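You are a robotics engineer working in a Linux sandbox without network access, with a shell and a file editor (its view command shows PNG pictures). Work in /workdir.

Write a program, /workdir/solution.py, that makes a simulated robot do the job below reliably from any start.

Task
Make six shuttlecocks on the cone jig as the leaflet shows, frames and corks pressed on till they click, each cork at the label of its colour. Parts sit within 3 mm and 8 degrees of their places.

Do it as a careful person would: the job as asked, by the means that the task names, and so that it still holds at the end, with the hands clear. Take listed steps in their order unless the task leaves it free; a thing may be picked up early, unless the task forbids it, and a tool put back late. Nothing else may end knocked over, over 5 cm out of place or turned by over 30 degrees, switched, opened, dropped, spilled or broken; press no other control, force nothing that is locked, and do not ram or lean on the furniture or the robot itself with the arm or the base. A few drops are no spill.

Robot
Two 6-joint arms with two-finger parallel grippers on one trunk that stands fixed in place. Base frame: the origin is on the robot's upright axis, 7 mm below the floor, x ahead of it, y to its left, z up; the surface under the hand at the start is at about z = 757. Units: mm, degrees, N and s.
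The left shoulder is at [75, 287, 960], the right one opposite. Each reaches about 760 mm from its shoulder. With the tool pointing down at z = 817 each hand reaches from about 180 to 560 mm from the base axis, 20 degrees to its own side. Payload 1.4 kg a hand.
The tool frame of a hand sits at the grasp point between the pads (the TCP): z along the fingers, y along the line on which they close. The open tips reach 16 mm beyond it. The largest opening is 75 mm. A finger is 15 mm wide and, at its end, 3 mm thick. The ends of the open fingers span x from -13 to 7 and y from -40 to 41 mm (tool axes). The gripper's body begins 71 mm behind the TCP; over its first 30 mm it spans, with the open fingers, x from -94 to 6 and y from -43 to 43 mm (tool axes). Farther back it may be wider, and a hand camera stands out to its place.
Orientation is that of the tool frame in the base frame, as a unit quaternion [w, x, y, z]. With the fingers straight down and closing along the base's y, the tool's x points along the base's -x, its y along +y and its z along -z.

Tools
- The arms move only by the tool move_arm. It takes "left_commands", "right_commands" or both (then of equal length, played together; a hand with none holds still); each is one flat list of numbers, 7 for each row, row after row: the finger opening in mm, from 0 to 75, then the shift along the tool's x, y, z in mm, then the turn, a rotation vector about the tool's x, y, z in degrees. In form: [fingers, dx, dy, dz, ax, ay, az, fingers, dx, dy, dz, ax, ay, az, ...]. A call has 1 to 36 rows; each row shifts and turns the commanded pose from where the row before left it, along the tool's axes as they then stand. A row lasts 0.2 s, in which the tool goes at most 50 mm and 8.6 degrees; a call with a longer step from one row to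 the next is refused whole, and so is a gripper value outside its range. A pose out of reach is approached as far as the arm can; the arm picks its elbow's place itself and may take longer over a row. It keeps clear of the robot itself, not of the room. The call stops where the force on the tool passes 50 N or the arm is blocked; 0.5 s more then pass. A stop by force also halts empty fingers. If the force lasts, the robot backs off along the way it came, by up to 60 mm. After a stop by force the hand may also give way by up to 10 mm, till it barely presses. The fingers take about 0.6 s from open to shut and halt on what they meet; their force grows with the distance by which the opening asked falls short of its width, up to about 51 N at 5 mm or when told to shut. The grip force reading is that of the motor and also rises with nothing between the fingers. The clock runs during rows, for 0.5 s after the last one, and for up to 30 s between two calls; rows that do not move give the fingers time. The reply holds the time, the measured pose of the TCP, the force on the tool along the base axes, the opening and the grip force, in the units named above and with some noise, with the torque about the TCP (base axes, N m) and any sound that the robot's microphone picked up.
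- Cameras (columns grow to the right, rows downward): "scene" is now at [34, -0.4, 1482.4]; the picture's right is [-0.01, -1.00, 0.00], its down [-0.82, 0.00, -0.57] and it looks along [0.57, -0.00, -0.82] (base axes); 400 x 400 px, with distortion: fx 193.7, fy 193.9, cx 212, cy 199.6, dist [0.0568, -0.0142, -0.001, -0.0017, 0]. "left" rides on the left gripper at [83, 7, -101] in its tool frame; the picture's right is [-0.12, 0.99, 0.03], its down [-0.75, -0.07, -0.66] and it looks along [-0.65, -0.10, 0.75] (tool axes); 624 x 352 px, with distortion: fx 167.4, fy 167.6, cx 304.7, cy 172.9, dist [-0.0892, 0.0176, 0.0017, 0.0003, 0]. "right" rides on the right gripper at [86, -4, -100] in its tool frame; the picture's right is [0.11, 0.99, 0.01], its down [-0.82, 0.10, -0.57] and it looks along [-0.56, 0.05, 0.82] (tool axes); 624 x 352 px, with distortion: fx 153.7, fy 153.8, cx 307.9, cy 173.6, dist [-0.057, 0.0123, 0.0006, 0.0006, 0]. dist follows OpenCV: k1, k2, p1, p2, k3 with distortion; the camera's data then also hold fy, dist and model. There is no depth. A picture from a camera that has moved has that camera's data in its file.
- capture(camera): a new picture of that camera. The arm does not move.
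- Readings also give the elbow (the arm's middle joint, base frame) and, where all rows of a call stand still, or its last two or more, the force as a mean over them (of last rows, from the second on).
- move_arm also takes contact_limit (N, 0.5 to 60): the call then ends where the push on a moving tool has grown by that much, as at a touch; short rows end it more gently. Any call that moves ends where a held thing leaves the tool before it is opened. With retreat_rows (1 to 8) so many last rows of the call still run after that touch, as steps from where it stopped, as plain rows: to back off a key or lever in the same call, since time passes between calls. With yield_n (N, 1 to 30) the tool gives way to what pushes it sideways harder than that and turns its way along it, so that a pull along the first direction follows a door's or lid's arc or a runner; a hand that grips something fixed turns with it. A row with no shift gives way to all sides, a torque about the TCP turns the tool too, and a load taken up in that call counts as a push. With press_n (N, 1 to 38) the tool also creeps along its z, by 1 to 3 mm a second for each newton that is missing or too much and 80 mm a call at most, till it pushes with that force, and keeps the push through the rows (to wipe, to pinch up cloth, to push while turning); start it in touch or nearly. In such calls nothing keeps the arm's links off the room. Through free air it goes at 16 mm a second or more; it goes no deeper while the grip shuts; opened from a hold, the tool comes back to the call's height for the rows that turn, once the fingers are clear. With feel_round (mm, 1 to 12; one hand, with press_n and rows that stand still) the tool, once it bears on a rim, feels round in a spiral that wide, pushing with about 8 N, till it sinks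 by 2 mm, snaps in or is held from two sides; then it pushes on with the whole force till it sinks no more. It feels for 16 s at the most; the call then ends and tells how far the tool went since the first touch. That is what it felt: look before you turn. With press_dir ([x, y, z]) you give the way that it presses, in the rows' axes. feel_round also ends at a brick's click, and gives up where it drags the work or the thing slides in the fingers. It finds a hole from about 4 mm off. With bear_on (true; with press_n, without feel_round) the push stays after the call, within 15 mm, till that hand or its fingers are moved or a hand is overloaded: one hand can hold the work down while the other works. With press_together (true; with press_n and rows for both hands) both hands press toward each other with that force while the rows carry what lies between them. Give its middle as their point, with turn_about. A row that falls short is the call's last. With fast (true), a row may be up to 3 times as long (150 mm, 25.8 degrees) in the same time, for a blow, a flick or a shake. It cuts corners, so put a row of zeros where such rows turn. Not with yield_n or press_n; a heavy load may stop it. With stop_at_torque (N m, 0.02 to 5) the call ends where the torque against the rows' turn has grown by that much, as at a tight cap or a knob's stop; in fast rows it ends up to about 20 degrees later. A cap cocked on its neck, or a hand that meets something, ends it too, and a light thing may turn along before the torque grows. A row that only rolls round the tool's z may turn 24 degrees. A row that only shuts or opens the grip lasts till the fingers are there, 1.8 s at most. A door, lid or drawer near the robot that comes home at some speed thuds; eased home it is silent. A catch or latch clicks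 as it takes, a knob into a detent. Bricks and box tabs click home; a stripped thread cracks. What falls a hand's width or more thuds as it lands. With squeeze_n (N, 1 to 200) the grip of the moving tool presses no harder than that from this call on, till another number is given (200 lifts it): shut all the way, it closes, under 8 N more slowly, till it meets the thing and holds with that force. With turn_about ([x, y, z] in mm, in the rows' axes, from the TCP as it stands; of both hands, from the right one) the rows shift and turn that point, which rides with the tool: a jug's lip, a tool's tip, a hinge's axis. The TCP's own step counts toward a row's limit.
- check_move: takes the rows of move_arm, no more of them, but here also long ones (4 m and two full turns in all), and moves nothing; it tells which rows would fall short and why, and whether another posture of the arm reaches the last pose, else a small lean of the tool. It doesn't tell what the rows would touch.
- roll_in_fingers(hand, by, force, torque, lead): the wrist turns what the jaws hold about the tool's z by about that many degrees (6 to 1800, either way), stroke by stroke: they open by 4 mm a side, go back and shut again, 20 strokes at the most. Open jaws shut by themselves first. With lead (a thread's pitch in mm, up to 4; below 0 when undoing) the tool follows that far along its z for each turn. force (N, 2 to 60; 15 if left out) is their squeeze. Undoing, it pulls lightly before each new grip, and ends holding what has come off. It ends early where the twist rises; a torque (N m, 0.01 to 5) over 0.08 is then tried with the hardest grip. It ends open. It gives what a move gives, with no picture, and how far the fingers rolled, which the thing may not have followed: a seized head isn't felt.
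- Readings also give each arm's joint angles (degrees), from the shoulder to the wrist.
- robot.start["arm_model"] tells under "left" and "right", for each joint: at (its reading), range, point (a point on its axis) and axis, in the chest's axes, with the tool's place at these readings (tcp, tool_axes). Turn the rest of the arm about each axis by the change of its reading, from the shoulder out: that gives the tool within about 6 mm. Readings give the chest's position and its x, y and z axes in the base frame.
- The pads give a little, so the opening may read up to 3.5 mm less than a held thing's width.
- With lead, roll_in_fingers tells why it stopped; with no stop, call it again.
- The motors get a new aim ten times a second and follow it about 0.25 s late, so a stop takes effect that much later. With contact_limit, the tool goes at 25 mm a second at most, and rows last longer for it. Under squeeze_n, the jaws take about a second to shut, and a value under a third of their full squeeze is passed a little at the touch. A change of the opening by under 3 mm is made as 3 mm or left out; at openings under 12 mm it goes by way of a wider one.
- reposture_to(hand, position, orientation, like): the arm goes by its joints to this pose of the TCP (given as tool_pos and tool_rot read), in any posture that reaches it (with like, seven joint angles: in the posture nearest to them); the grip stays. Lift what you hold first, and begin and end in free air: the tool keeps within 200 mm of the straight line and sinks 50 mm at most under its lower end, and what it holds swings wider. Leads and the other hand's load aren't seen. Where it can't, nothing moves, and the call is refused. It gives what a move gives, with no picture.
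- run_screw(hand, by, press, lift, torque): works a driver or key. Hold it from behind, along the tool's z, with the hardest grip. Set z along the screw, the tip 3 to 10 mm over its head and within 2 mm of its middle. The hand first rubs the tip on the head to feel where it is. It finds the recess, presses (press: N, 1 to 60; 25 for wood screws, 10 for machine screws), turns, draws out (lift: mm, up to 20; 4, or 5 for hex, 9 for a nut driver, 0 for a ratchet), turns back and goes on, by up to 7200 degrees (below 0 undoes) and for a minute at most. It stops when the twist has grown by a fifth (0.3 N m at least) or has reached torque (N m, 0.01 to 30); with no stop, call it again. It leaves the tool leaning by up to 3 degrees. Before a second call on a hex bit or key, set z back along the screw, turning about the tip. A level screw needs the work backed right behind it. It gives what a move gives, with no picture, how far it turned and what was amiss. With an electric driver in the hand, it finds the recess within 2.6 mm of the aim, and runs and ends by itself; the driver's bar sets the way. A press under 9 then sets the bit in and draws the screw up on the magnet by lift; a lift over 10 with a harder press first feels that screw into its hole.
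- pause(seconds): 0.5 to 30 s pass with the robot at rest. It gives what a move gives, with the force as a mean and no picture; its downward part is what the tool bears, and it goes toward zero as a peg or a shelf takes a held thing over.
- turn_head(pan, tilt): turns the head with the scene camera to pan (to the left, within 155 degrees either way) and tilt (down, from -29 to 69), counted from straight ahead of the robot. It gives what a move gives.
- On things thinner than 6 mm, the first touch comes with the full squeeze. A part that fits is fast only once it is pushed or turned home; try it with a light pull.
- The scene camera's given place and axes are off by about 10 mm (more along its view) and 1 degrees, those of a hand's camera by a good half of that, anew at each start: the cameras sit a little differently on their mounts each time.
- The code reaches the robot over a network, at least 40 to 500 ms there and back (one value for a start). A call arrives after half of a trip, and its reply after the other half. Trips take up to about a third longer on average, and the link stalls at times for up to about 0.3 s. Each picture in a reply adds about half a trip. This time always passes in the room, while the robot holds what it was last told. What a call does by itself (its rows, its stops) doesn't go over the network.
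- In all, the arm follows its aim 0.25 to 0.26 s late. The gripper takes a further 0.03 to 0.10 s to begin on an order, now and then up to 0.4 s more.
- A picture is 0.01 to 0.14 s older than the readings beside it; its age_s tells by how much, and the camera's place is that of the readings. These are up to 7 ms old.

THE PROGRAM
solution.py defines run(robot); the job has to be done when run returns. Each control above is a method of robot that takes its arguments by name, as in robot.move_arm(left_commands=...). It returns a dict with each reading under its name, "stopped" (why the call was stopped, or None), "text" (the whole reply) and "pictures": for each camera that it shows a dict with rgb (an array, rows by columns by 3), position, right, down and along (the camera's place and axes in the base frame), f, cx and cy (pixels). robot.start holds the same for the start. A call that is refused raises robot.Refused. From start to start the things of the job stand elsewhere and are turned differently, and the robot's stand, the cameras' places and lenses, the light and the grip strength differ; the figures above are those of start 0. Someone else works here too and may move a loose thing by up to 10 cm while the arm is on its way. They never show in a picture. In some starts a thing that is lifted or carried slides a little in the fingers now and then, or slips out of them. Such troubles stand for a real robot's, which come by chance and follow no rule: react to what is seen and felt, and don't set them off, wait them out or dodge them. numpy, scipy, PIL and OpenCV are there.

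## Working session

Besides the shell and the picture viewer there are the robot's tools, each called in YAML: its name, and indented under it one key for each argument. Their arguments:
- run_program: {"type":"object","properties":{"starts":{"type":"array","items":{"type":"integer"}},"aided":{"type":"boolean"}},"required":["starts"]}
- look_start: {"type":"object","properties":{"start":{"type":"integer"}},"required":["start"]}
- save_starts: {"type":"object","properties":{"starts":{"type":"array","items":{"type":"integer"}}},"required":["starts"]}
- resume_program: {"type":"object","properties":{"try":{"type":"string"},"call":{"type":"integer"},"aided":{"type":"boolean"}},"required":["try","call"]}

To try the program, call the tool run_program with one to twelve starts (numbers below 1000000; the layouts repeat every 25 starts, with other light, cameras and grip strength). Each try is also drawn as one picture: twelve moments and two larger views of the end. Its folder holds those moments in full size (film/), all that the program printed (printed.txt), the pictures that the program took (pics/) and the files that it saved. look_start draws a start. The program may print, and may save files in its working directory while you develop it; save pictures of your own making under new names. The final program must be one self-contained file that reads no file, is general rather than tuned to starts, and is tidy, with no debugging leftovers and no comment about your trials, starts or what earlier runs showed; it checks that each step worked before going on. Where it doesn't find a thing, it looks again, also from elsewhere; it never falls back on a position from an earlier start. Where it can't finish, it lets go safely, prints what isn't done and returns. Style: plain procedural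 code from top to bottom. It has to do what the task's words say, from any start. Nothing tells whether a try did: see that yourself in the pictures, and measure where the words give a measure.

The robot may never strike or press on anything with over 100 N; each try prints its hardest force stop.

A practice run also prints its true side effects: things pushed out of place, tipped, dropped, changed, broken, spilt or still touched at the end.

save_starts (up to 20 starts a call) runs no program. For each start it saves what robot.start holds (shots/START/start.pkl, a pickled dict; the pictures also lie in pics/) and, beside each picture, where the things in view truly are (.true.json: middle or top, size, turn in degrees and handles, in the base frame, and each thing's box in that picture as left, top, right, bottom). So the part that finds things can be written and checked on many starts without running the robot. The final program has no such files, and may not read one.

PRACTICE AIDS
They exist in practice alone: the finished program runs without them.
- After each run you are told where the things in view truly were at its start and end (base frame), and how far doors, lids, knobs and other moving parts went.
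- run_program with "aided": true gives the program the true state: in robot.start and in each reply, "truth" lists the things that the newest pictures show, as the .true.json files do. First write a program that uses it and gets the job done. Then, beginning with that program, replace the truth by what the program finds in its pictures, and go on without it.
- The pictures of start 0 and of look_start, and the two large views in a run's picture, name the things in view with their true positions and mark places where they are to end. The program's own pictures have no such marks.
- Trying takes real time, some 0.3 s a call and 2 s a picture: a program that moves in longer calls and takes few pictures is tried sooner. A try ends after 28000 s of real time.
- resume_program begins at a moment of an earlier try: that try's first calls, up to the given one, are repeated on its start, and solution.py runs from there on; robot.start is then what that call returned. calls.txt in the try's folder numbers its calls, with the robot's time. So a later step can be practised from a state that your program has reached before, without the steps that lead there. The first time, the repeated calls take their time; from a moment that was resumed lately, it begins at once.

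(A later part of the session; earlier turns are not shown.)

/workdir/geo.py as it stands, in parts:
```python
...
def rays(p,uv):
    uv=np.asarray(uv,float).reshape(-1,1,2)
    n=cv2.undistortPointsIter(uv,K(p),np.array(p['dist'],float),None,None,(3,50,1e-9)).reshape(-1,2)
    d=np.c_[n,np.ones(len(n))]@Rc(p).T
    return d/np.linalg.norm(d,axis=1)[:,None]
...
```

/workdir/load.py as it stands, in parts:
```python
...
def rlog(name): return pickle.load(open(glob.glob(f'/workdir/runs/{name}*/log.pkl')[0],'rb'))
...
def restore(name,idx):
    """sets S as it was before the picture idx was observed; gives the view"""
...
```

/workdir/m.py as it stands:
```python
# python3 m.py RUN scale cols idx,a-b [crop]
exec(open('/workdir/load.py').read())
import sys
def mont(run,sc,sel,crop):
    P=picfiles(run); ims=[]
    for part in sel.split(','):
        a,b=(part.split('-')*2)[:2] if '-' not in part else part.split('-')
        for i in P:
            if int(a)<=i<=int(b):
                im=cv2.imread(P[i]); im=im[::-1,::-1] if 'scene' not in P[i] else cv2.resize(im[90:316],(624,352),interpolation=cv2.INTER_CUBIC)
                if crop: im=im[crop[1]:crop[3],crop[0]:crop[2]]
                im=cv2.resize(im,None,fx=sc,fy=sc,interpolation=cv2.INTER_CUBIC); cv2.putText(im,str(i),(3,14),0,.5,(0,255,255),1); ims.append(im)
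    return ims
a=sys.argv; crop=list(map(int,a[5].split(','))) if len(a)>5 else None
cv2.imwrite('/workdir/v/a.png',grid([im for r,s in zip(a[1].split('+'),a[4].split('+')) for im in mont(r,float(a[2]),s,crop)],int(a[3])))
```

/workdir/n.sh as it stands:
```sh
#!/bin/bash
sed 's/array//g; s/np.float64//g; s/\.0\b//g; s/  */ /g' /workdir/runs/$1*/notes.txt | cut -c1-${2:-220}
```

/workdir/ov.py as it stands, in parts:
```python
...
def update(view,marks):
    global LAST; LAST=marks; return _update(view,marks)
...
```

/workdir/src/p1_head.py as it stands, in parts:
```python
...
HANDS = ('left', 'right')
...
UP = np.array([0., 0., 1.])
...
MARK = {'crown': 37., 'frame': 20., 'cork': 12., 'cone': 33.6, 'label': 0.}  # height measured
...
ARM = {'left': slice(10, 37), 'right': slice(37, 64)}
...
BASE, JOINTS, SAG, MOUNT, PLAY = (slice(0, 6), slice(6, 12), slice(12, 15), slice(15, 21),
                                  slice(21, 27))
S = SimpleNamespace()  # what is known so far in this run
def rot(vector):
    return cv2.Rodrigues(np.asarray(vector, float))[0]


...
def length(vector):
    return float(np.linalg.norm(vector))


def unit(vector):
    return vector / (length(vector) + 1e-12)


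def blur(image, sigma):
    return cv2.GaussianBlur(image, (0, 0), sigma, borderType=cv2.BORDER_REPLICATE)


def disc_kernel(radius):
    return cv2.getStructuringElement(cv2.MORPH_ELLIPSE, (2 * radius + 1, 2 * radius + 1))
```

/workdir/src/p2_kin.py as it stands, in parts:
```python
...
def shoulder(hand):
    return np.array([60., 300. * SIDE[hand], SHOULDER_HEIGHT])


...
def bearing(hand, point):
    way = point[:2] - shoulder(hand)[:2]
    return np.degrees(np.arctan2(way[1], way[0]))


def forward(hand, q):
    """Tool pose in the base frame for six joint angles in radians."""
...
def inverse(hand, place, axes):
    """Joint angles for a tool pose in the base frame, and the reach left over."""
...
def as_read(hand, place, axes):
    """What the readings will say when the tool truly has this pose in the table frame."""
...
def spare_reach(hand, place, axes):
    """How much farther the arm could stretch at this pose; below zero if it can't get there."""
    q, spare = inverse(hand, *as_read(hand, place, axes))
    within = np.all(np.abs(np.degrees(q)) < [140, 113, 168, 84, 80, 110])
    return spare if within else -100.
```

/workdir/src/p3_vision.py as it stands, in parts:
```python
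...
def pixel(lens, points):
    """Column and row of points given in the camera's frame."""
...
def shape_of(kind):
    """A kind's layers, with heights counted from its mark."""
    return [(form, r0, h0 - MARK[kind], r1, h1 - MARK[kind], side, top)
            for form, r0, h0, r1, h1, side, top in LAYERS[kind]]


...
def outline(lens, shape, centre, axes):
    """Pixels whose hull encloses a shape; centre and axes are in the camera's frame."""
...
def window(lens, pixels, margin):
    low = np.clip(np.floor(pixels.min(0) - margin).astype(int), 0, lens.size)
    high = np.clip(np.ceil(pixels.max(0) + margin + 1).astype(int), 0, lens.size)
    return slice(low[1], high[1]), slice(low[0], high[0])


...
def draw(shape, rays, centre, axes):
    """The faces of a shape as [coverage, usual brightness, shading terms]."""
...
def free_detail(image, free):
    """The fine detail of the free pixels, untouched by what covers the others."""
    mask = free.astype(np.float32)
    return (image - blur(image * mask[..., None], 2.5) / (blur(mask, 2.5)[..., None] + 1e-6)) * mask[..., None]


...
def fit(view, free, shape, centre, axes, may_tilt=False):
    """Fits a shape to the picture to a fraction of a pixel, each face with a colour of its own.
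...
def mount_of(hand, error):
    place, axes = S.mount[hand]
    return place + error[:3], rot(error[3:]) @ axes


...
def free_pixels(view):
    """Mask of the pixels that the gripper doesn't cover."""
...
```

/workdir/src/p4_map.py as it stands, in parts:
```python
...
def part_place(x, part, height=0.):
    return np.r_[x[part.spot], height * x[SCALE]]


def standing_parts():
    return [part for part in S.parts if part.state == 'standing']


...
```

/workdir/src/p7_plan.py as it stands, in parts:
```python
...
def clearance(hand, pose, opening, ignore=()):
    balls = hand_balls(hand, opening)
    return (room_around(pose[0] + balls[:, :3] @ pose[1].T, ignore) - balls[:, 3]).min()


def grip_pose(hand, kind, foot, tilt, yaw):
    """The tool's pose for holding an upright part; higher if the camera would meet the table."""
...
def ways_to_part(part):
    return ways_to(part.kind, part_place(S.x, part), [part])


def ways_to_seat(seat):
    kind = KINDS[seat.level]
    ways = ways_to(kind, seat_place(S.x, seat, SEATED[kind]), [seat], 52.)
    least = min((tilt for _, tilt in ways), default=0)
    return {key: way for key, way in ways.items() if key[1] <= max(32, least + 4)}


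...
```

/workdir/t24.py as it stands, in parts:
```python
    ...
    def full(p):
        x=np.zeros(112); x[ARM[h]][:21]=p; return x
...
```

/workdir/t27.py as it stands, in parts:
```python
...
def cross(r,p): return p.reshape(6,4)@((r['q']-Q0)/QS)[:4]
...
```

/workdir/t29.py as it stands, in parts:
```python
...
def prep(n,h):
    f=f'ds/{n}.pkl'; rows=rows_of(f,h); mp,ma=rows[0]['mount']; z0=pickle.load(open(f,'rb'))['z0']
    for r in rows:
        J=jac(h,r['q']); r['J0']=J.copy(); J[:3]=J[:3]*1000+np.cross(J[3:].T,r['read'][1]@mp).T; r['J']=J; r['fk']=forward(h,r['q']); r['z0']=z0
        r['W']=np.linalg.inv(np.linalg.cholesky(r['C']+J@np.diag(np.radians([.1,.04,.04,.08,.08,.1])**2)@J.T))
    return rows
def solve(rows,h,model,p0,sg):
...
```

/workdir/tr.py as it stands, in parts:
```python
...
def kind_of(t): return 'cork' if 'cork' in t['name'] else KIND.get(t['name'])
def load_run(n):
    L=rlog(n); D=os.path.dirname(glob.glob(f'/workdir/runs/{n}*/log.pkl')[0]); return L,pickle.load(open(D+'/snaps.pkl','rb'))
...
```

```bash
cd /workdir && cat > t30.py <<'EOF'
import os; os.environ['OMP_NUM_THREADS']=os.environ['OPENBLAS_NUM_THREADS']='1'
exec(open('/workdir/t29.py').read().split("\nif __name__")[0]); np.set_printoptions(precision=2)
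def lin(r,p,q0):
    P=r['fk'][0]-shoulder(r['h']); return np.linalg.solve(r['J0'],np.r_[(p[:3]+np.cross(p[3:6],P))/1000,p[3:6]])
def exact(r,p,q0):
    h=r['h']; q=r['q']+q0; P,A=forward(h,q); R=rot(p[3:6]); return inverse(h,shoulder(h)+R@(P-shoulder(h))+p[:3],R@A)[0]-q
def capped(f,norm): 
    def m(r,p,q0): d=f(r,p,q0); return d*min(1,p[6]/(np.linalg.norm(d,norm)+1e-9)),0
    return m
if __name__=='__main__':
  for a in sys.argv[1:]:
    n,h=a[:-1],{'l':'left','r':'right'}[a[-1]]
    rows=prep('016_start'+n,h)[::2]; p,chi,_=solve(rows,h,shift,[0,0,0],[20]*3); c=p[15:]
    for name,m in (('lin inf',capped(lin,np.inf)),('lin 2',capped(lin,2)),('ex inf',capped(exact,np.inf))):
        p,chi,R=solve(rows,h,m,np.r_[c,0,0,0,.18],np.r_[20,20,20,np.radians([2,2,2]),.05]); print(a,name,'chi %.1f max %.0f'%(chi.mean(),chi.max()),np.degrees(p[:9]),p[15:18],np.degrees(p[18:]),flush=True)
EOF
(python3 t30.py 7l 0r > /tmp/a & python3 t30.py 2r 7r > /tmp/b; wait); cat /tmp/a /tmp/b | sed 's/  */ /g'
```

```text
7l lin inf chi 3.0 max 8 [-0.74 0.04 0.15 5.08 3.25 -0.89 0.55 0.21 0.56] [20.09 -5.75 -7.52] [ 0.05 -0.95 -0.05 8.42]
7l lin 2 chi 3.0 max 8 [-0.74 0.04 0.15 5.08 3.25 -0.89 0.55 0.21 0.56] [20.07 -5.72 -7.51] [ 0.05 -0.95 -0.05 10.1 ]
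7l ex inf chi 4.6 max 19 [-0.64 0.18 0.11 4.9 3.24 -0.82 0.4 0.45 1.03] [19.66 -4.95 -7.09] [ 0.03 -0.88 -0.19 8.94]
0r lin inf chi 2.5 max 9 [ 0.5 -0.13 0.63 -5.79 -0.81 -0.96 0.41 0.22 0.47] [-21.3 1.93 2.45] [ 0.1 -0.52 -0.39 8.66]
0r lin 2 chi 2.7 max 9 [ 0.49 -0.14 0.67 -5.87 -0.81 -0.98 0.4 0.22 0.53] [-21.34 1.83 2.85] [ 0.09 -0.5 -0.38 10.98]
0r ex inf chi 3.2 max 14 [ 0.31 0.1 0.52 -5.8 -0.77 -0.99 0.34 0.55 0.52] [-22.12 1.25 2.05] [ 0.26 -0.48 -0.29 8.45]
2r lin inf chi 2.1 max 6 [1.88 0.66 0.83 2.54 1.41 3. 0.44 0.16 0.39] [14.26 -2.79 -2.91] [ 0.29 -1.37 -1.95 8.73]
2r lin 2 chi 2.1 max 7 [1.84 0.66 0.83 2.54 1.41 3.03 0.43 0.18 0.4 ] [14.13 -2.61 -2.81] [ 0.28 -1.35 -1.94 10.36]
2r ex inf chi 8.0 max 130 [1.05 0.66 0.55 2.59 1.52 3.12 0.38 0.27 0.5 ] [12.24 -2.8 -3.65] [ 0.22 -1.22 -1.25 7.73]
7r lin inf chi 2.6 max 6 [ 0.26 1.06 0.25 -3.66 0.22 -0.23 0.38 0.05 0.2 ] [-14.1 -1.29 0.54] [ 0.25 -1.44 -0.3 8.99]
7r lin 2 chi 2.6 max 6 [ 0.26 1.09 0.26 -3.67 0.22 -0.23 0.37 0.05 0.2 ] [-14.05 -1.3 0.7 ] [ 0.26 -1.45 -0.3 11.59]
7r ex inf chi 3.0 max 6 [ 0.07 1.62 0.01 -3.7 0.29 -0.35 0.26 0.31 0.37] [-15.15 -2.43 0.61] [ 0.33 -1.66 -0.09 9.05]
```

```bash
cd /workdir && cat > t31.py <<'EOF'
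exec(open('/workdir/tr.py').read().split("if __name__")[0])
for f in sorted(glob.glob('ds/016*.pkl')):
    D=pickle.load(open(f,'rb')); n=f[3:-4]; L=rlog(n); prev=None; cnt=0
    for r in D['rows']:
        if r['held'] and not prev['held']: g=prev; done=False; cnt+=1
        if r['held'] and not done:
            def meas(r,k):
                v=restore(n,r['i']); pl,ax=r['mount']; c=(H.foot+MARK[k]*S.x[0]*H.axes[:,2]-pl)@ax; A=ax.T@H.axes; fr=free_pixels(v); sh=shape_of(k)
                fs=[fit(v,fr,sh,c+ax.T@np.array([0,0,dz]),A) for dz in (0,4,8)]; fs=[a for a in fs if a]
                if not fs: return np.full(3,np.nan),0
                b=max(fs,key=lambda a:a.score); return pl+ax@b.centre,b.score
            restore(n,r['i']); H=S.held; k=r['held']; (a,sa),(b,sb)=meas(g,k),meas(r,k); u=unit(a-r['mount'][0]); w=np.cross(u,[0,1,0]); done=True
            def truth(r):
                A=r['ax']@r['mount'][1].T; P=r['eye']-A@r['mount'][0]
                return min([(np.array(t['centre'])-D['z0']*UP-P)@A for t in L[r['i']][2]['truth'] if kind_of(t)==k]+[np.full(3,99.)],key=length)
            if not abs((b-a)@w)<.7 or not abs((b-a)@u)<2.5 or min(sa,sb)<.3: print(n[4:],k,g['i'],r['i'],'across %.1f side %.1f range %.1f sc %.2f %.2f'%((b-a)@w,(b-a)[1],(b-a)@u,sa,sb),'truth',truth(r)-truth(g),len(g['fits']),'op',g['op'],r['op'],'down',-H.axes[:,2])
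        prev=r
    print(n,cnt)
EOF
python3 t31.py | sed 's/  */ /g'
```

```text
start0 crown 48 51 across -0.1 side -0.1 range -2.0 sc 0.21 0.29 truth [ 0.8 -0.4 1. ] 14 op 40.3 40.3 down [0.3 0. 1. ]
start0 crown 70 73 across -0.3 side -0.1 range 2.6 sc 0.43 0.41 truth [-0.3 -4.1 1.4] 0 op 40.5 40.5 down [0.7 0. 0.7]
start0 cork 378 381 across -2.1 side 0.6 range 12.3 sc 0.72 0.81 truth [-9.1 1.6 19.1] 1 op 25.6 25.6 down [ 0.3 -0. 0.9]
start0 cork 403 406 across -1.8 side 0.4 range 15.2 sc 0.81 0.80 truth [-0. 1. -2.4] 4 op 24.9 24.9 down [ 0.2 -0. 1. ]
start0 cork 421 424 across -1.4 side -0.5 range 6.9 sc 0.63 0.74 truth [-1.3 -0.6 3.7] 4 op 25.6 25.6 down [ 0.2 -0. 1. ]
start0 cork 454 457 across -1.2 side 0.4 range 10.5 sc 0.69 0.45 truth [-3.8 0.3 9.6] 3 op 25.3 25.3 down [0.3 0. 1. ]
start0 cork 476 479 across 0.9 side -0.1 range -5.3 sc 0.59 0.63 truth [ 13.8 -175.9 18.5] 2 op 25.5 25.5 down [0.2 0. 1. ]
start0 cork 499 502 across 0.6 side 0.2 range -2.9 sc 0.51 0.73 truth [1.4 0.7 0.6] 1 op 25.6 25.6 down [ 0.5 -0. 0.9]
start0 cork 539 542 across -3.4 side 1.4 range 7.3 sc 0.49 0.73 truth [0.1 0.4 3.2] 0 op 25.6 25.6 down [ 0.5 -0. 0.9]
016_start0 21
start1 crown 32 35 across -0.5 side 0.3 range 2.9 sc 0.31 0.37 truth [-1.2 -0. 0.5] 7 op 42.0 41.8 down [0.3 0. 1. ]
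start1 crown 51 54 across -0.1 side -0.1 range -0.6 sc 0.21 0.38 truth [-1.2 3.8 -0.9] 4 op 42.4 42.4 down [ 0.3 -0. 1. ]
start1 crown 121 124 across 0.3 side 0.1 range -6.0 sc 0.54 0.25 truth [-0. 0.7 1.1] 8 op 41.8 41.8 down [ 0.2 -0. 1. ]
start1 crown 141 144 across -0.5 side 0.7 range 3.8 sc 0.34 0.41 truth [-0.4 -0.4 0.2] 12 op 41.0 41.0 down [0.2 0. 1. ]
start1 cork 333 336 across -2.6 side 0.1 range 6.3 sc 0.54 0.73 truth [ 0.6 -0.9 3. ] 2 op 26.2 26.2 down [ 0.3 -0. 0.9]
start1 cork 721 724 across -2.0 side -0.4 range 3.5 sc 0.56 0.56 truth [ 0.4 -0.5 6.1] 3 op 26.8 26.8 down [0.3 0. 1. ]
start1 cork 756 760 across -1.6 side 1.2 range 11.1 sc 0.58 0.55 truth [ -12.4 -201.3 25.4] 1 op 26.8 26.8 down [0.2 0. 1. ]
start1 cork 792 795 across 0.7 side 0.0 range -4.5 sc 0.33 0.62 truth [ 0.7 -1. 0.6] 0 op 26.8 26.8 down [ 0.5 -0. 0.8]
016_start1 18
start2 crown 50 53 across 0.2 side 0.2 range -3.7 sc 0.40 0.31 truth [-0. -0.1 0.7] 15 op 42.5 42.5 down [ 0.3 -0. 0.9]
start2 crown 87 90 across -0.4 side 0.2 range 2.3 sc 0.38 0.24 truth [-0.9 0. 0.5] 4 op 42.5 42.2 down [ 0.2 -0. 1. ]
start2 crown 103 106 across 0.1 side -0.2 range -0.4 sc 0.26 0.24 truth [-0.9 0.1 1.9] 6 op 42.5 42.5 down [0.2 0. 1. ]
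start2 crown 120 123 across -0.3 side 0.3 range 0.5 sc 0.44 0.30 truth [-0.7 0.4 0.8] 11 op 42.2 42.2 down [0.2 0. 1. ]
start2 frame 202 205 across -0.1 side -0.0 range -0.9 sc 0.56 0.30 truth [ 0.3 -0.3 -0.1] 8 op 10.7 10.7 down [ 0.5 -0. 0.9]
start2 frame 226 229 across 0.0 side 0.1 range 0.5 sc 0.67 0.29 truth [ 0.3 -0. 0. ] 10 op 10.7 10.7 down [0.2 0. 1. ]
start2 frame 252 255 across 0.1 side 0.2 range -0.6 sc 0.61 0.28 truth [-0.7 0.6 1.3] 3 op 10.4 10.4 down [ 0.4 -0. 0.9]
start2 cork 301 304 across -2.8 side 0.7 range 9.1 sc 0.62 0.60 truth [149.7 160.3 70.8] 3 op 27.0 27.0 down [ 0.4 -0. 0.9]
start2 cork 364 367 across 0.9 side -0.1 range -5.9 sc 0.39 0.68 truth [-0.1 0.7 -0.4] 2 op 27.0 27.0 down [ 0.5 -0. 0.8]
start2 cork 459 462 across 0.6 side -0.1 range -3.3 sc 0.50 0.29 truth [-5.8 -4. 3.1] 2 op 26.6 26.6 down [ 0.4 -0. 0.9]
start2 cork 482 485 across 4.6 side -0.6 range -10.3 sc 0.67 0.64 truth [ 0.3 -0.2 0.7] 2 op 26.6 26.6 down [ 0.2 -0. 1. ]
start2 cork 508 511 across 1.2 side 0.3 range -3.9 sc 0.56 0.54 truth [-3.9 0.2 9.5] 2 op 27.0 27.0 down [ 0.3 -0. 0.9]
start2 cork 531 535 across 0.4 side -0.2 range -4.5 sc 0.52 0.65 truth [-0.9 -0.1 1.5] 0 op 26.3 26.3 down [ 0.5 -0. 0.8]
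016_start2 19
start3 crown 31 34 across 0.2 side 0.4 range -2.5 sc 0.45 0.30 truth [ 0.4 0.7 -0.5] 7 op 38.2 38.2 down [0.2 0. 1. ]
start3 crown 56 59 across 0.5 side 0.4 range -3.6 sc 0.30 0.36 truth [ 1.2 0.6 -2.6] 5 op 38.6 38.6 down [ 0.2 -0. 1. ]
start3 crown 73 76 across -0.2 side -0.7 range 6.0 sc 0.38 0.35 truth [-0.3 0.2 -0.1] 4 op 38.0 38.0 down [ 0.3 -0. 1. ]
start3 crown 92 95 across -0.8 side 0.3 range 6.7 sc 0.52 0.38 truth [0.3 0.2 0.7] 5 op 38.0 38.0 down [0.2 0. 1. ]
start3 crown 109 112 across 0.0 side 0.4 range -4.9 sc 0.39 0.20 truth [-0.7 0.2 0. ] 8 op 37.5 37.5 down [0.2 0. 1. ]
start3 crown 140 143 across -0.0 side -0.0 range -0.3 sc 0.51 0.28 truth [-0.1 -0.5 0.3] 8 op 38.4 38.4 down [ 0.2 -0. 1. ]
start3 frame 156 159 across -0.0 side -0.0 range -0.5 sc 0.65 0.26 truth [0. 0. 0.] 0 op 9.7 9.7 down [ 0.2 -0. 1. ]
start3 frame 229 232 across 0.2 side -0.0 range -0.4 sc 0.57 0.28 truth [ 0.4 -0.5 -0.7] 8 op 9.4 9.2 down [ 0.2 -0. 1. ]
start3 cork 299 302 across 0.4 side -0.3 range -3.9 sc 0.48 0.39 truth [ 41.7 67.2 108.8] 4 op 24.4 24.4 down [ 0.3 -0. 1. ]
start3 cork 341 344 across 0.5 side 0.4 range -7.9 sc 0.72 0.68 truth [ 12.2 -0.2 -17. ] 4 op 23.7 23.7 down [0.2 0. 1. ]
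start3 cork 364 367 across -1.5 side 0.5 range 14.4 sc 0.54 0.54 truth [-4.7 -0.2 7.1] 2 op 24.4 24.4 down [0.2 0. 1. ]
start3 cork 392 395 across -1.5 side 0.1 range 9.7 sc 0.33 0.67 truth [ 1.8 -1.3 0.4] 0 op 24.2 24.2 down [0.4 0. 0.9]
start3 cork 419 422 across -1.1 side 0.5 range 11.7 sc 0.52 0.54 truth [0.4 0.6 0.6] 1 op 24.2 24.2 down [0.2 0. 1. ]
016_start3 19
start4 crown 31 34 across -0.3 side 0.0 range 3.4 sc 0.24 0.21 truth [-0.2 1.3 -1.8] 3 op 37.8 37.8 down [ 0.3 -0. 1. ]
start4 crown 60 63 across 0.2 side 0.4 range -4.7 sc 0.56 0.31 truth [ 0.8 0.6 -0.5] 11 op 38.2 38.2 down [0.3 0. 0.9]
start4 crown 76 79 across -0.1 side -0.9 range 7.4 sc 0.52 0.74 truth [ 0.3 -0.3 0.4] 2 op 38.2 38.2 down [0.5 0. 0.8]
start4 crown 94 97 across 0.4 side 0.3 range -4.1 sc 0.42 0.22 truth [-0.1 0.8 -0.1] 9 op 37.1 37.1 down [0.2 0. 1. ]
start4 crown 130 133 across -1.0 side 0.7 range 6.5 sc 0.62 0.43 truth [-0.2 -0.4 1.2] 13 op 36.7 36.7 down [ 0.2 -0. 1. ]
start4 cork 284 287 across -2.0 side 0.2 range 7.8 sc 0.66 0.56 truth [136.9 117.6 73.7] 2 op 23.8 23.8 down [ 0.4 -0. 0.9]
start4 cork 329 332 across -0.8 side -0.5 range 7.7 sc 0.54 0.62 truth [0.4 0.2 2.2] 3 op 23.8 23.8 down [0.3 0. 1. ]
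start4 cork 380 383 across -2.3 side 0.1 range 5.2 sc 0.35 0.27 truth [-0.4 0.7 1.7] 1 op 24.1 24.1 down [ 0.4 -0. 0.9]
start4 cork 405 408 across -1.1 side 0.3 range 10.3 sc 0.69 0.54 truth [-2.2 -0.6 3.9] 2 op 23.8 23.8 down [ 0.2 -0. 1. ]
start4 cork 444 447 across -1.2 side -0.9 range 10.2 sc 0.62 0.51 truth [0.2 0.2 3. ] 3 op 23.8 23.8 down [ 0.2 -0. 1. ]
start4 cork 468 471 across -2.5 side 0.3 range 8.8 sc 0.66 0.73 truth [-2.1 0.6 5.7] 1 op 23.8 23.8 down [ 0.4 -0. 0.9]
016_start4 21
start5 crown 32 35 across -3.0 side -0.3 range 4.9 sc 0.44 0.37 truth [-0.5 -0.5 5.9] 8 op 38.0 36.6 down [ 0.4 -0. 0.9]
start5 crown 565 568 across -0.1 side 1.1 range -6.2 sc 0.64 0.52 truth [-0.5 -0.4 0.5] 8 op 37.0 37.0 down [ 0.5 -0. 0.8]
start5 crown 584 588 across 2.3 side -1.0 range -5.0 sc 0.05 0.04 truth [-1.5 3.6 -0.8] 0 op 36.6 36.6 down [0.8 0. 0.6]
start5 crown 603 606 across -0.1 side 0.2 range -3.7 sc 0.53 0.53 truth [-0.1 -0. -0.2] 7 op 37.6 37.6 down [0.6 0. 0.8]
start5 crown 645 648 across 0.2 side 0.1 range -2.8 sc 0.46 0.32 truth [ 1.2 -0.1 -0.8] 7 op 37.3 37.3 down [0.2 0. 1. ]
start5 crown 663 666 across 0.3 side 0.1 range -4.9 sc 0.49 0.30 truth [-0.8 0.1 1.1] 13 op 37.0 37.0 down [ 0.3 -0. 0.9]
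start5 cork 932 936 across -4.2 side 2.3 range -0.3 sc 0.52 0.73 truth [3.5 2.6 3.3] 1 op 23.8 23.8 down [ 0.6 -0. 0.8]
start5 cork 1345 1348 across -0.2 side -0.2 range 3.4 sc 0.84 0.84 truth [0. 1.1 0.5] 7 op 23.8 23.8 down [0.2 0. 1. ]
start5 cork 1411 1414 across 3.7 side 0.2 range -7.4 sc 0.65 0.67 truth [-1.1 0.1 1.8] 4 op 23.1 23.1 down [ 0.2 -0. 1. ]
start5 cork 1436 1439 across 0.6 side 0.4 range -8.4 sc 0.72 0.64 truth [-1.4 0. 4.3] 3 op 23.4 23.4 down [ 0.3 -0. 0.9]
start5 cork 1460 1463 across -3.7 side 2.5 range 0.0 sc 0.53 0.59 truth [1. 0.2 1. ] 0 op 23.8 23.8 down [ 0.5 -0. 0.8]
016_start5 19
start7 crown 31 34 across 0.0 side -0.5 range -3.8 sc 0.43 0.28 truth [ 0.4 -0.1 -0.3] 8 op 38.6 38.6 down [ 0.2 -0. 1. ]
start7 crown 51 54 across -0.2 side -0.4 range 14.4 sc 0.48 0.69 truth [ 0.4 0.1 -0.4] 3 op 37.6 37.6 down [0.4 0. 0.9]
start7 crown 72 76 across -0.3 side 0.9 range -9.5 sc 0.71 0.53 truth [ 0.8 3.7 -1.9] 0 op 37.4 37.4 down [0.7 0. 0.7]
start7 crown 95 98 across -0.7 side 0.5 range 4.6 sc 0.25 0.40 truth [-0.6 0.5 0.7] 9 op 37.9 37.9 down [ 0.5 -0. 0.9]
start7 crown 112 115 across 0.4 side -0.1 range -6.1 sc 0.34 0.25 truth [-1.3 0.3 1. ] 10 op 37.4 37.4 down [ 0.2 -0. 1. ]
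start7 crown 128 131 across 0.3 side 0.6 range 0.6 sc 0.28 0.23 truth [ 0.9 0.4 -1.7] 8 op 38.5 38.5 down [ 0.2 -0. 1. ]
start7 crown 146 149 across -2.2 side 0.1 range 6.9 sc 0.45 0.15 truth [ 0.7 0.3 -0.4] 9 op 38.5 38.5 down [ 0.2 -0. 1. ]
start7 cork 316 319 across 0.6 side -0.1 range -3.6 sc 0.26 0.55 truth [ 65.9 54.6 110.1] 1 op 24.4 24.4 down [0.5 0. 0.9]
start7 cork 351 354 across -1.3 side -0.2 range 3.4 sc 0.64 0.58 truth [ 0.1 -0.7 3.4] 3 op 23.9 23.9 down [0.3 0. 1. ]
start7 cork 375 378 across -1.1 side 0.2 range 8.2 sc 0.62 0.58 truth [-4.7 2.6 4.7] 2 op 24.2 24.2 down [ 0.2 -0. 1. ]
start7 cork 391 394 across -1.2 side 0.1 range 8.2 sc 0.38 0.51 truth [-0.8 2.4 1.9] 2 op 24.1 24.1 down [ 0.4 -0. 0.9]
start7 cork 418 421 across -0.9 side 0.2 range 5.7 sc 0.58 0.56 truth [-0.5 -0.8 0.8] 3 op 24.2 24.2 down [ 0.2 -0. 1. ]
start7 cork 441 444 across -2.2 side 0.1 range 2.6 sc 0.44 0.27 truth [ 0.2 -4. -1. ] 0 op 24.4 24.5 down [0.4 0. 0.9]
start7 cork 482 485 across -1.2 side 0.1 range 11.5 sc 0.69 0.52 truth [-3.2 0.1 6. ] 2 op 23.8 23.8 down [ 0.2 -0. 1. ]
016_start7 22
start8 crown 50 53 across 0.4 side 0.5 range -3.8 sc 0.42 0.56 truth [0.1 0.9 0.7] 3 op 43.0 43.0 down [0.3 0. 0.9]
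start8 crown 70 73 across -0.4 side 1.0 range -4.3 sc 0.65 0.42 truth [ 2.4 1.9 -2.7] 2 op 42.6 42.6 down [ 0.5 -0. 0.8]
start8 crown 86 89 across 0.3 side 0.5 range -3.4 sc 0.58 0.41 truth [-0.3 0.7 -0.2] 12 op 43.4 43.4 down [0.2 0. 1. ]
start8 crown 102 105 across -0.3 side -1.0 range 3.4 sc 0.75 0.33 truth [-2.5 -0.3 4.8] 4 op 41.8 41.8 down [0.2 0. 1. ]
start8 cork 234 237 across -1.4 side 0.3 range 10.0 sc 0.67 0.68 truth [ 37.6 82.9 110.9] 1 op 27.4 27.4 down [ 0.3 -0. 1. ]
start8 cork 256 259 across 1.0 side -0.2 range -6.0 sc 0.59 0.69 truth [-3.1 0.8 4.4] 2 op 27.4 27.4 down [ 0.2 -0. 1. ]
start8 cork 280 283 across -1.0 side 0.4 range 7.9 sc 0.69 0.60 truth [-1.5 -0.4 3.8] 1 op 27.4 27.4 down [ 0.2 -0. 1. ]
start8 cork 303 306 across -0.1 side -0.5 range -2.5 sc 0.58 0.66 truth [-1.5 -0.9 2.5] 0 op 26.6 26.6 down [ 0.4 -0. 0.9]
016_start8 14
```

```bash
cd /workdir && python3 m.py 016_start0+016_start1+016_start2+016_start5+016_start7 2.4 8 378,381,539,542+333,336,792,795+301,304,482,485,202,205,226,229+932,936,1460,1463,584,588,668,672+316,319,441,444,146,149,72,76 272,140,352,230
```

```text
(no output)
```

View /workdir/v/a.png

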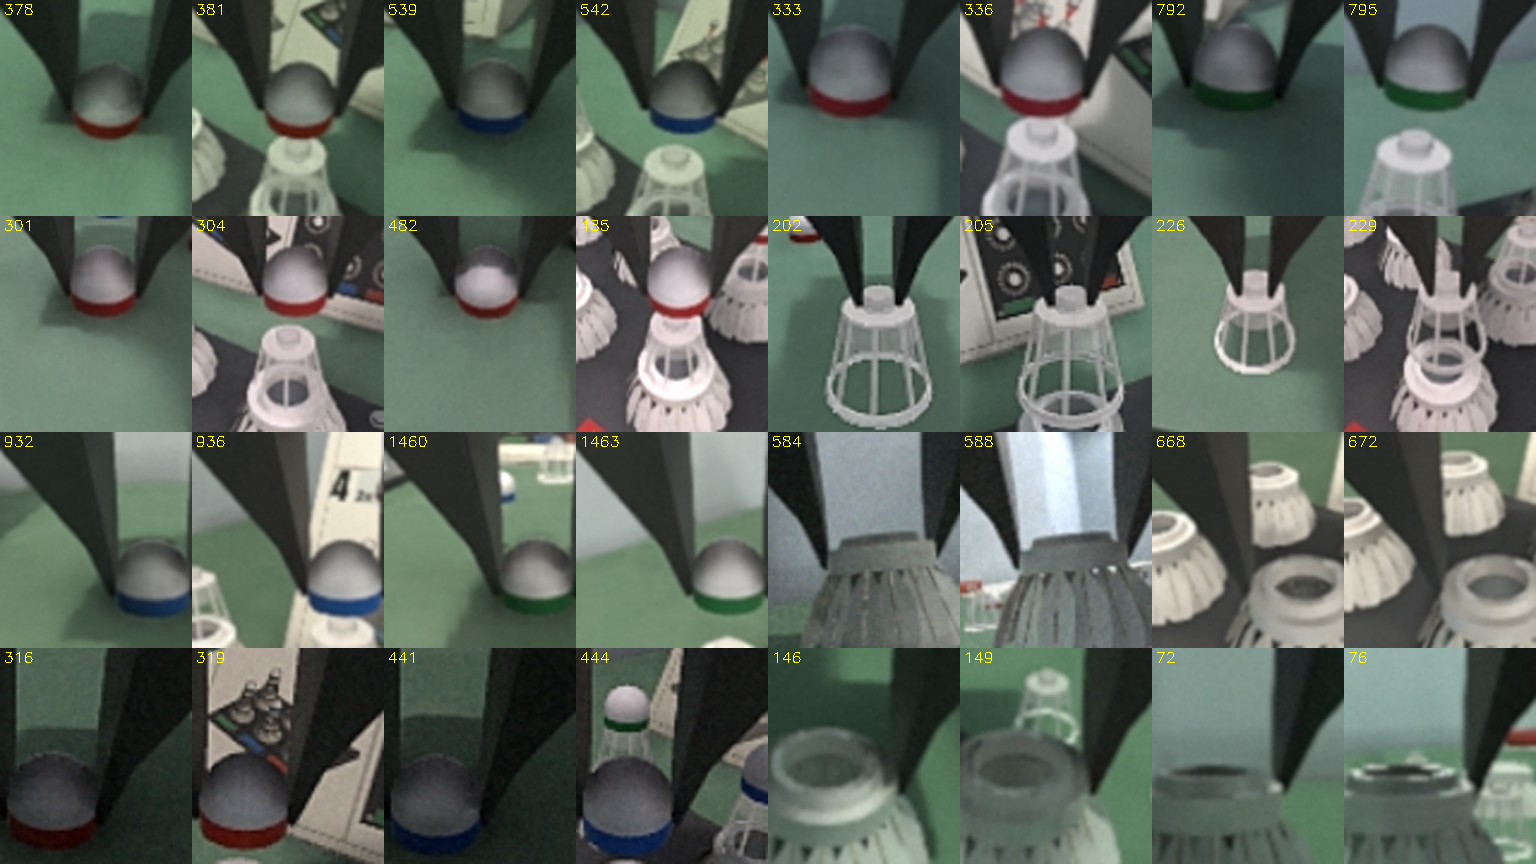

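```bash
cd /workdir && for s in 0 1 2 3 4 5 7 8; do echo -n "$s: "; ./n.sh 016_start$s | grep press | awk '{printf "%d%s ", $3, ($4=="True"?"":"F")}'; echo; done; python3 tr.py 016_start1 219 240 m | cut -c1-150; python3 - <<'EOF'
exec(open('/workdir/tr.py').read().split("if __name")[0])
L,SN=load_run('016_start1'); print([i for i,l in enumerate(L) if 'heard' in l[2].get('text','')])
L,SN=load_run('016_start3'); vars(S).update(pickle.loads(SN[max(SN)])); print([(p.state,p.hue,p.failures,S.x[p.spot]) for p in S.parts if p.kind=='cork' and p.state!='fitted'],[ (s.level,s.failures) for s in S.seats])
print([ways_to_part(p) for p in standing_parts()],[ways_to_seat(s) for s in S.seats if s.level<3])
L,SN=load_run('016_start8'); vars(S).update(pickle.loads(SN[max(SN)])); print([(p.kind,len(ways_to_part(p))) for p in standing_parts()],[ways_to_seat(s) for s in S.seats if s.level<3],S.leaflet[0])
EOF
```

```text
0: 21 24 33F 33F 33F 24 21 18 21 18 24 21 24 21 24 
1: 10 5 10 39F 39F 39F 5 14 18 18 21 21 18 
2: 21 33 24 24 21 24 24 27F 27F 24 21 21 24 24 
3: 21 24 21 24 24 24 24 21 24 21 24 
4: 18 10 18 18 18 18 24 21 21 24 24 24 
5: 24 24 21 24 24 24 24 21 21 24 
7: 24 21 24 21 24 21 10 10 14 10 10 14 
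8: 21 24 21 21 21 21 24 24 
    219 [431.7  33.9 889.4] [-0.6 -0.5 -1.4] 10.4  
220 r tcp [434.6  39.6 130.6] tilt 16 op 10.4 foot [436.3  40.5  77.4] | frame[430  40 856] t0 crown[428  39 794] t0
    221 [430.7  33.7 875.4] [-0.3  0.9 -0.1] 10.4  
222 r tcp [434.6  39.1 116.4] tilt 17 op 10.4 foot [436.3  40.2  63.1] | frame[430  40 842] t0 crown[428  39 794] t0
    223 [429.8  32.8 865.6] [-2.1 -1.7  0. ] 10.4 : snap 
    224 [429.9  32.2 864.7] [-2.4 -2.5  4.6] 10.4  
    225 [429.   32.4 863.9] [ 1.6  1.4 12. ] 10.4  
    226 [428.9  31.6 863.5] [ 0.5  0.2 15.1] 10.4  
    227 [428.6  31.1 862.7] [ 0.1  0.8 19.3] 10.4  
    228 [427.8  31.2 862.3] [-1.7 -1.  21.7] 10.4  
    229 [426.9  30.2 860.3] [-1.3 -1.2 24.7] 10.4  
    230 [426.4  28.4 855.3] [-1.2 -0.6 27.2] 10.4  
    231 [425.5  29.  855.1] [-0.3 -0.7 29.9] 10.4  
    232 [425.5  28.5 854.7] [-0.5  0.1 33.2] 10.4  
    233 [424.7  28.8 854.2] [-3.5 -2.9 34.5] 10.4  
    234 [424.6  28.3 853.7] [-3.5 -3.1 39. ] 10.4  
    235 [429.6  32.7 865.4] [ 0.2 -0.4  0.6] 10.4  
    236 [430.9  33.5 886.8] [-1.1 -1.1  0.3] 10.4  
237 r tcp [434.8  39.1 127.6] tilt 16 op 10.4 foot [436.1  39.6  74.4] | frame[430  40 853] t0 crown[430  40 815] t0
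    238 [429.6  33.9 871.8] [ 1.1  1.6 -0.1] 10.4  
239 r tcp [433.8  39.3 112.7] tilt 16 op 10.4 foot [435.3  39.8  59.5] | frame[429  40 838] t1 crown[429  40 801] t1
    240 [429.8  32.  865. ] [1.8 0.1 1.2] 10.4  
[167, 186, 205, 223, 297, 319, 669, 694, 740, 780, 840]
[('standing', array([-0.3,  0.3, -0. ]), 0.0, array([ 367. , -362.4]))] [(3, 0), (2, 0), (3, 0), (3, 0), (3, 0), (3, 0)]
[{('right', 12): (0.06666666666666667, np.float64(-11.492590747414365)), ('right', 16): (0.06666666666666667, np.float64(-11.492590747414365)), ('right', 20): (0.6, np.float64(-11.492590747414365)), ('right', 24): (1.6666666666666667, np.float64(-11.492590747414365)), ('right', 28): (3.2666666666666666, np.float64(-11.492590747414365)), ('right', 32): (5.4, np.float64(-11.492590747414365)), ('right', 36): (8.066666666666666, np.float64(-11.492590747414365)), ('right', 40): (11.266666666666667, np.float64(-11.492590747414365)), ('right', 44): (15.0, np.float64(-11.492590747414365)), ('right', 48): (19.266666666666666, np.float64(-11.492590747414365)), ('right', 52): (24.066666666666666, np.float64(-11.492590747414365)), ('right', 56): (32.65, np.float64(3.507409252585635))}] [{('left', 16): (np.float64(3.3969220405584832), np.float64(-30.97507915839039)), ('left', 20): (0.6, np.float64(-30.97507915839039)), ('left', 24): (1.6666666666666667, np.float64(-30.97507915839039)), ('left', 28): (3.2666666666666666, np.float64(-30.97507915839039)), ('left', 32): (5.4, np.float64(-30.97507915839039)), ('right', 24): (1.6666666666666667, np.float64(36.929992874057326)), ('right', 28): (3.2666666666666666, np.float64(36.929992874057326)), ('right', 32): (5.4, np.float64(36.929992874057326))}]
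[('frame', 0), ('frame', 0), ('cork', 12), ('cork', 12)] [{('left', 20): (np.float64(3.389271047069974), np.float64(-24.655408613100136)), ('left', 24): (1.6666666666666667, np.float64(-24.655408613100136)), ('left', 28): (3.2666666666666666, np.float64(-24.655408613100136)), ('left', 32): (5.4, np.float64(-24.655408613100136))}, {('left', 28): (np.float64(6.738447459434682), np.float64(-33.99229081738393)), ('left', 32): (5.4, np.float64(-33.99229081738393)), ('right', 24): (np.float64(2.0500803848084486), np.float64(28.66255450790443)), ('right', 28): (3.2666666666666666, np.float64(28.66255450790443)), ('right', 32): (5.4, np.float64(28.66255450790443))}] [707.  -35.5   0. ]
```

```bash
cd /workdir && python3 - <<'EOF'
exec(open('/workdir/tr.py').read().split("if __name")[0])
L,SN=load_run('016_start3'); last=None
for i in sorted(SN):
    vars(S).update(pickle.loads(SN[i])); c=np.array([S.x[p.spot] for p in S.parts if p.kind=='cork'])
    if last is None or np.abs(c-last).max()>12: print(i,c.round().astype(int).tolist())
    last=c
    if i>330: break
L,SN=load_run('016_start8'); vars(S).update(pickle.loads(SN[max(SN)]))
for p in standing_parts()[:2]:
    foot=part_place(S.x,p)
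    for h in HANDS:
      for t in (12,24):
        pose=grip_pose(h,'frame',foot,t,bearing(h,foot)); print(foot,p.failures,h,t,spare_reach(h,*pose).__round__(),clearance(h,pose,18,[p]).round(),np.degrees(inverse(h,*as_read(h,*pose))[0]).round())
print(S.wall)
for n in '0123457':
    L,SN=load_run('016_start'+n); vars(S).update(pickle.loads(SN[max(SN)])); print(n,S.wall,S.leaflet[0],end='; ')
EOF
python3 m.py 016_start8+016_start3+016_start5 1 3 24+24+24
```

```text
4 [[0, 0], [0, 0], [0, 0], [0, 0], [0, 0], [0, 0]]
7 [[303, -414], [370, -360], [264, -361], [605, -220], [503, -420], [368, -355]]
333 [[299, -421], [259, -21], [260, -365], [615, -229], [506, -431], [367, -363]]
[ 314.2 -231.     0. ] 4 left 12 -43 -2.0 [-65.  80.  14.  74.  -1.   1.]
[ 314.2 -231.     0. ] 4 left 24 10 -1.0 [-65.  68.  36.  51.  -1.   1.]
[ 314.2 -231.     0. ] 4 right 12 269 -2.0 [ 19.   8. 137.  23.  -2.  -1.]
[ 314.2 -231.     0. ] 4 right 24 319 -1.0 [ 19.  -2. 149.   8.  -3.  -1.]
[ 313.9 -231.3    0. ] 4 left 12 -43 -2.0 [-65.  80.  14.  74.  -1.   1.]
[ 313.9 -231.3    0. ] 4 left 24 10 -1.0 [-65.  68.  36.  51.  -1.   1.]
[ 313.9 -231.3    0. ] 4 right 12 270 -2.0 [ 19.   8. 137.  23.  -2.  -1.]
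[ 313.9 -231.3    0. ] 4 right 24 320 -1.0 [ 19.  -2. 149.   8.  -3.  -1.]
[ -0.1 443.7]
0 [ -0.  449.4] [674.2   1.6   0. ]; 1 [ -0.1 482.6] [613.6 -96.5   0. ]; 2 [ -0.  456.8] [712.5  91.1   0. ]; 3 [ -0.  449.6] [634.4  63.7   0. ]; 4 [ -0. 510.] [708.4 162.7   0. ]; 5 [ -0. 427.] [ 698.8 -134.9    0. ]; 7 [ -0.  491.4] [702.8  55.3   0. ]; 
```

View /workdir/v/a.png

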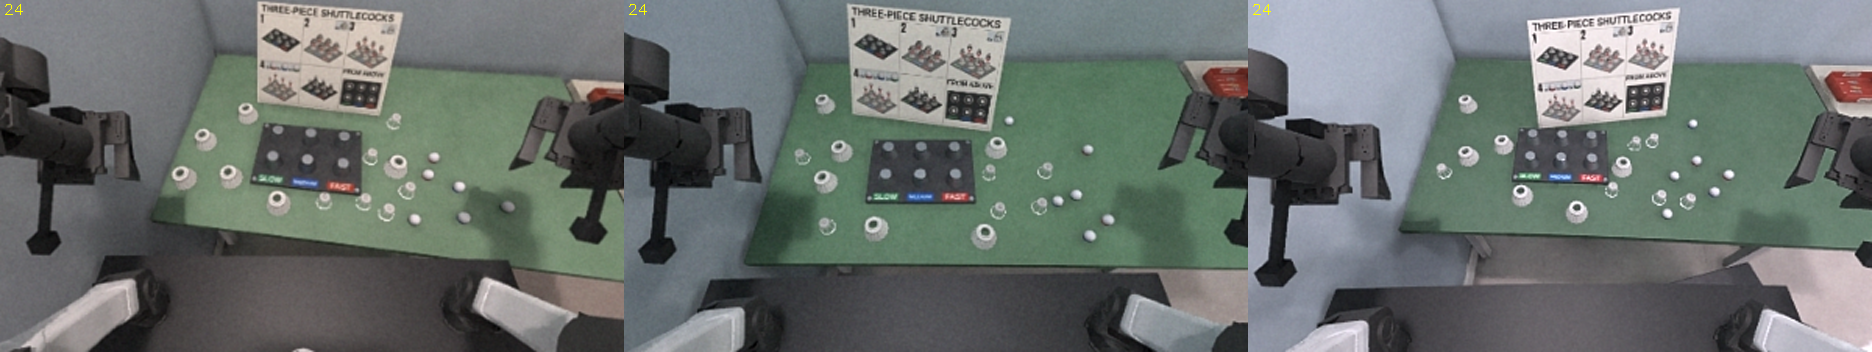

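```bash
cd /workdir && cat > t32.py <<'EOF'
exec(open('/workdir/tr.py').read().split("if __name__")[0])
def pattern(rgb, mask):
    return unit(np.tanh(free_detail(np.log(blur(rgb, .6) + 12), mask) / T).ravel())
def take_imprint(view, shape, centre, axes):
    area = window(view.lens, outline(view.lens, shape, centre, axes), 2)
    solid = sum(face[0] for face in draw([l for l in shape if l[0]!='ribs' or RIBS], view.lens.rays[area], centre, axes)) > .3
    mask = cv2.dilate(solid.astype(np.uint8), disc_kernel(1 if shape[0][0]=='ring' else 0)) * free_pixels(view)[area]
    return SimpleNamespace(points=view.lens.rays[area] * (length(centre) - 8), mask=mask, pattern=pattern(view.rgb[area], mask))
def scan(view,imp,way,ds):
    return np.array([imp.pattern@pattern(cv2.remap(view.rgb,pixel(view.lens,imp.points+d*way).astype(np.float32),None,cv2.INTER_CUBIC),imp.mask) for d in ds])
ds=np.arange(-3,10.1,.25); R={}
for n in ['016_start'+s for s in '01234578']:
    L,SN=load_run(n); prev=None
    for i in sorted(SN):
        st=pickle.loads(SN[i])
        if not st['held']: prev=i; cnt=0; continue
        cnt+=1
        if cnt>3: continue
        if cnt==1: g=restore(n,prev)
        v=restore(n,i); H=S.held; k=H.part.kind; pl,ax=mount_of(v.camera,S.x[ARM[v.camera]][MOUNT])
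        for T,RIBS in ((.06,0),(.06,1),(.15,0),(.15,1)):
            imp=take_imprint(g,shape_of(k),(H.foot+MARK[k]*S.x[0]*H.axes[:,2]-pl)@ax,ax.T@H.axes); s=scan(v,imp,ax[2],ds); b=ds[s.argmax()]
            R.setdefault((k,T,RIBS),[]).append((b,s.max(),s.max()-s[np.abs(ds-b)>2.5].max()))
            if abs(b)>.8 and (T,RIBS)==(.06,1): print(n,k,i,b,'%.2f %.2f'%(s.max(),s[12]))
np.set_printoptions(precision=2)
for k,v in sorted(R.items()):
    if k[0]=='frame' or k[2]: v=np.array(v); print(k,len(v),'sd',v[abs(v[:,0])<1,0].std().round(2),(abs(v[:,0])>.8).sum(),'peak',np.percentile(v[:,1],[0,5,50]),'margin',np.percentile(v[:,2],[0,5,50]))
EOF
python3 t32.py
```

```text
016_start0 frame 311 -2.75 0.46 0.41
016_start0 cork 542 -1.0 0.80 0.76
016_start2 frame 177 -2.0 0.54 0.51
016_start2 frame 231 -2.5 0.45 0.41
016_start3 crown 95 1.0 0.56 0.52
016_start4 crown 133 1.25 0.71 0.66
016_start4 crown 137 2.0 0.81 0.70
016_start4 cork 410 -1.0 0.64 0.57
016_start5 crown 35 6.0 0.61 -0.01
016_start5 crown 37 5.75 0.64 0.01
016_start5 crown 39 5.75 0.64 0.02
016_start5 crown 668 4.75 0.63 0.24
016_start5 crown 670 5.0 0.63 0.23
016_start7 frame 245 -1.0 0.55 0.53
016_start8 frame 138 -1.0 0.71 0.69
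016_start8 frame 211 -1.0 0.61 0.58
016_start8 frame 213 -1.25 0.57 0.53
('cork', 0.06, 1) 128 sd 0.21 2 peak [0.64 0.69 0.8 ] margin [0.1  0.19 0.37]
('cork', 0.15, 1) 128 sd 0.18 1 peak [0.64 0.67 0.83] margin [0.17 0.2  0.4 ]
('crown', 0.06, 1) 124 sd 0.17 8 peak [0.36 0.55 0.73] margin [0.14 0.18 0.33]
('crown', 0.15, 1) 124 sd 0.17 8 peak [0.44 0.59 0.77] margin [0.15 0.19 0.37]
('frame', 0.06, 0) 110 sd 0.25 7 peak [0.36 0.63 0.82] margin [0.02 0.15 0.26]
('frame', 0.06, 1) 110 sd 0.27 7 peak [0.45 0.55 0.73] margin [0.05 0.11 0.17]
('frame', 0.15, 0) 110 sd 0.24 8 peak [0.4  0.63 0.81] margin [0.04 0.13 0.24]
('frame', 0.15, 1) 110 sd 0.26 15 peak [0.48 0.56 0.73] margin [0.04 0.1  0.16]
```

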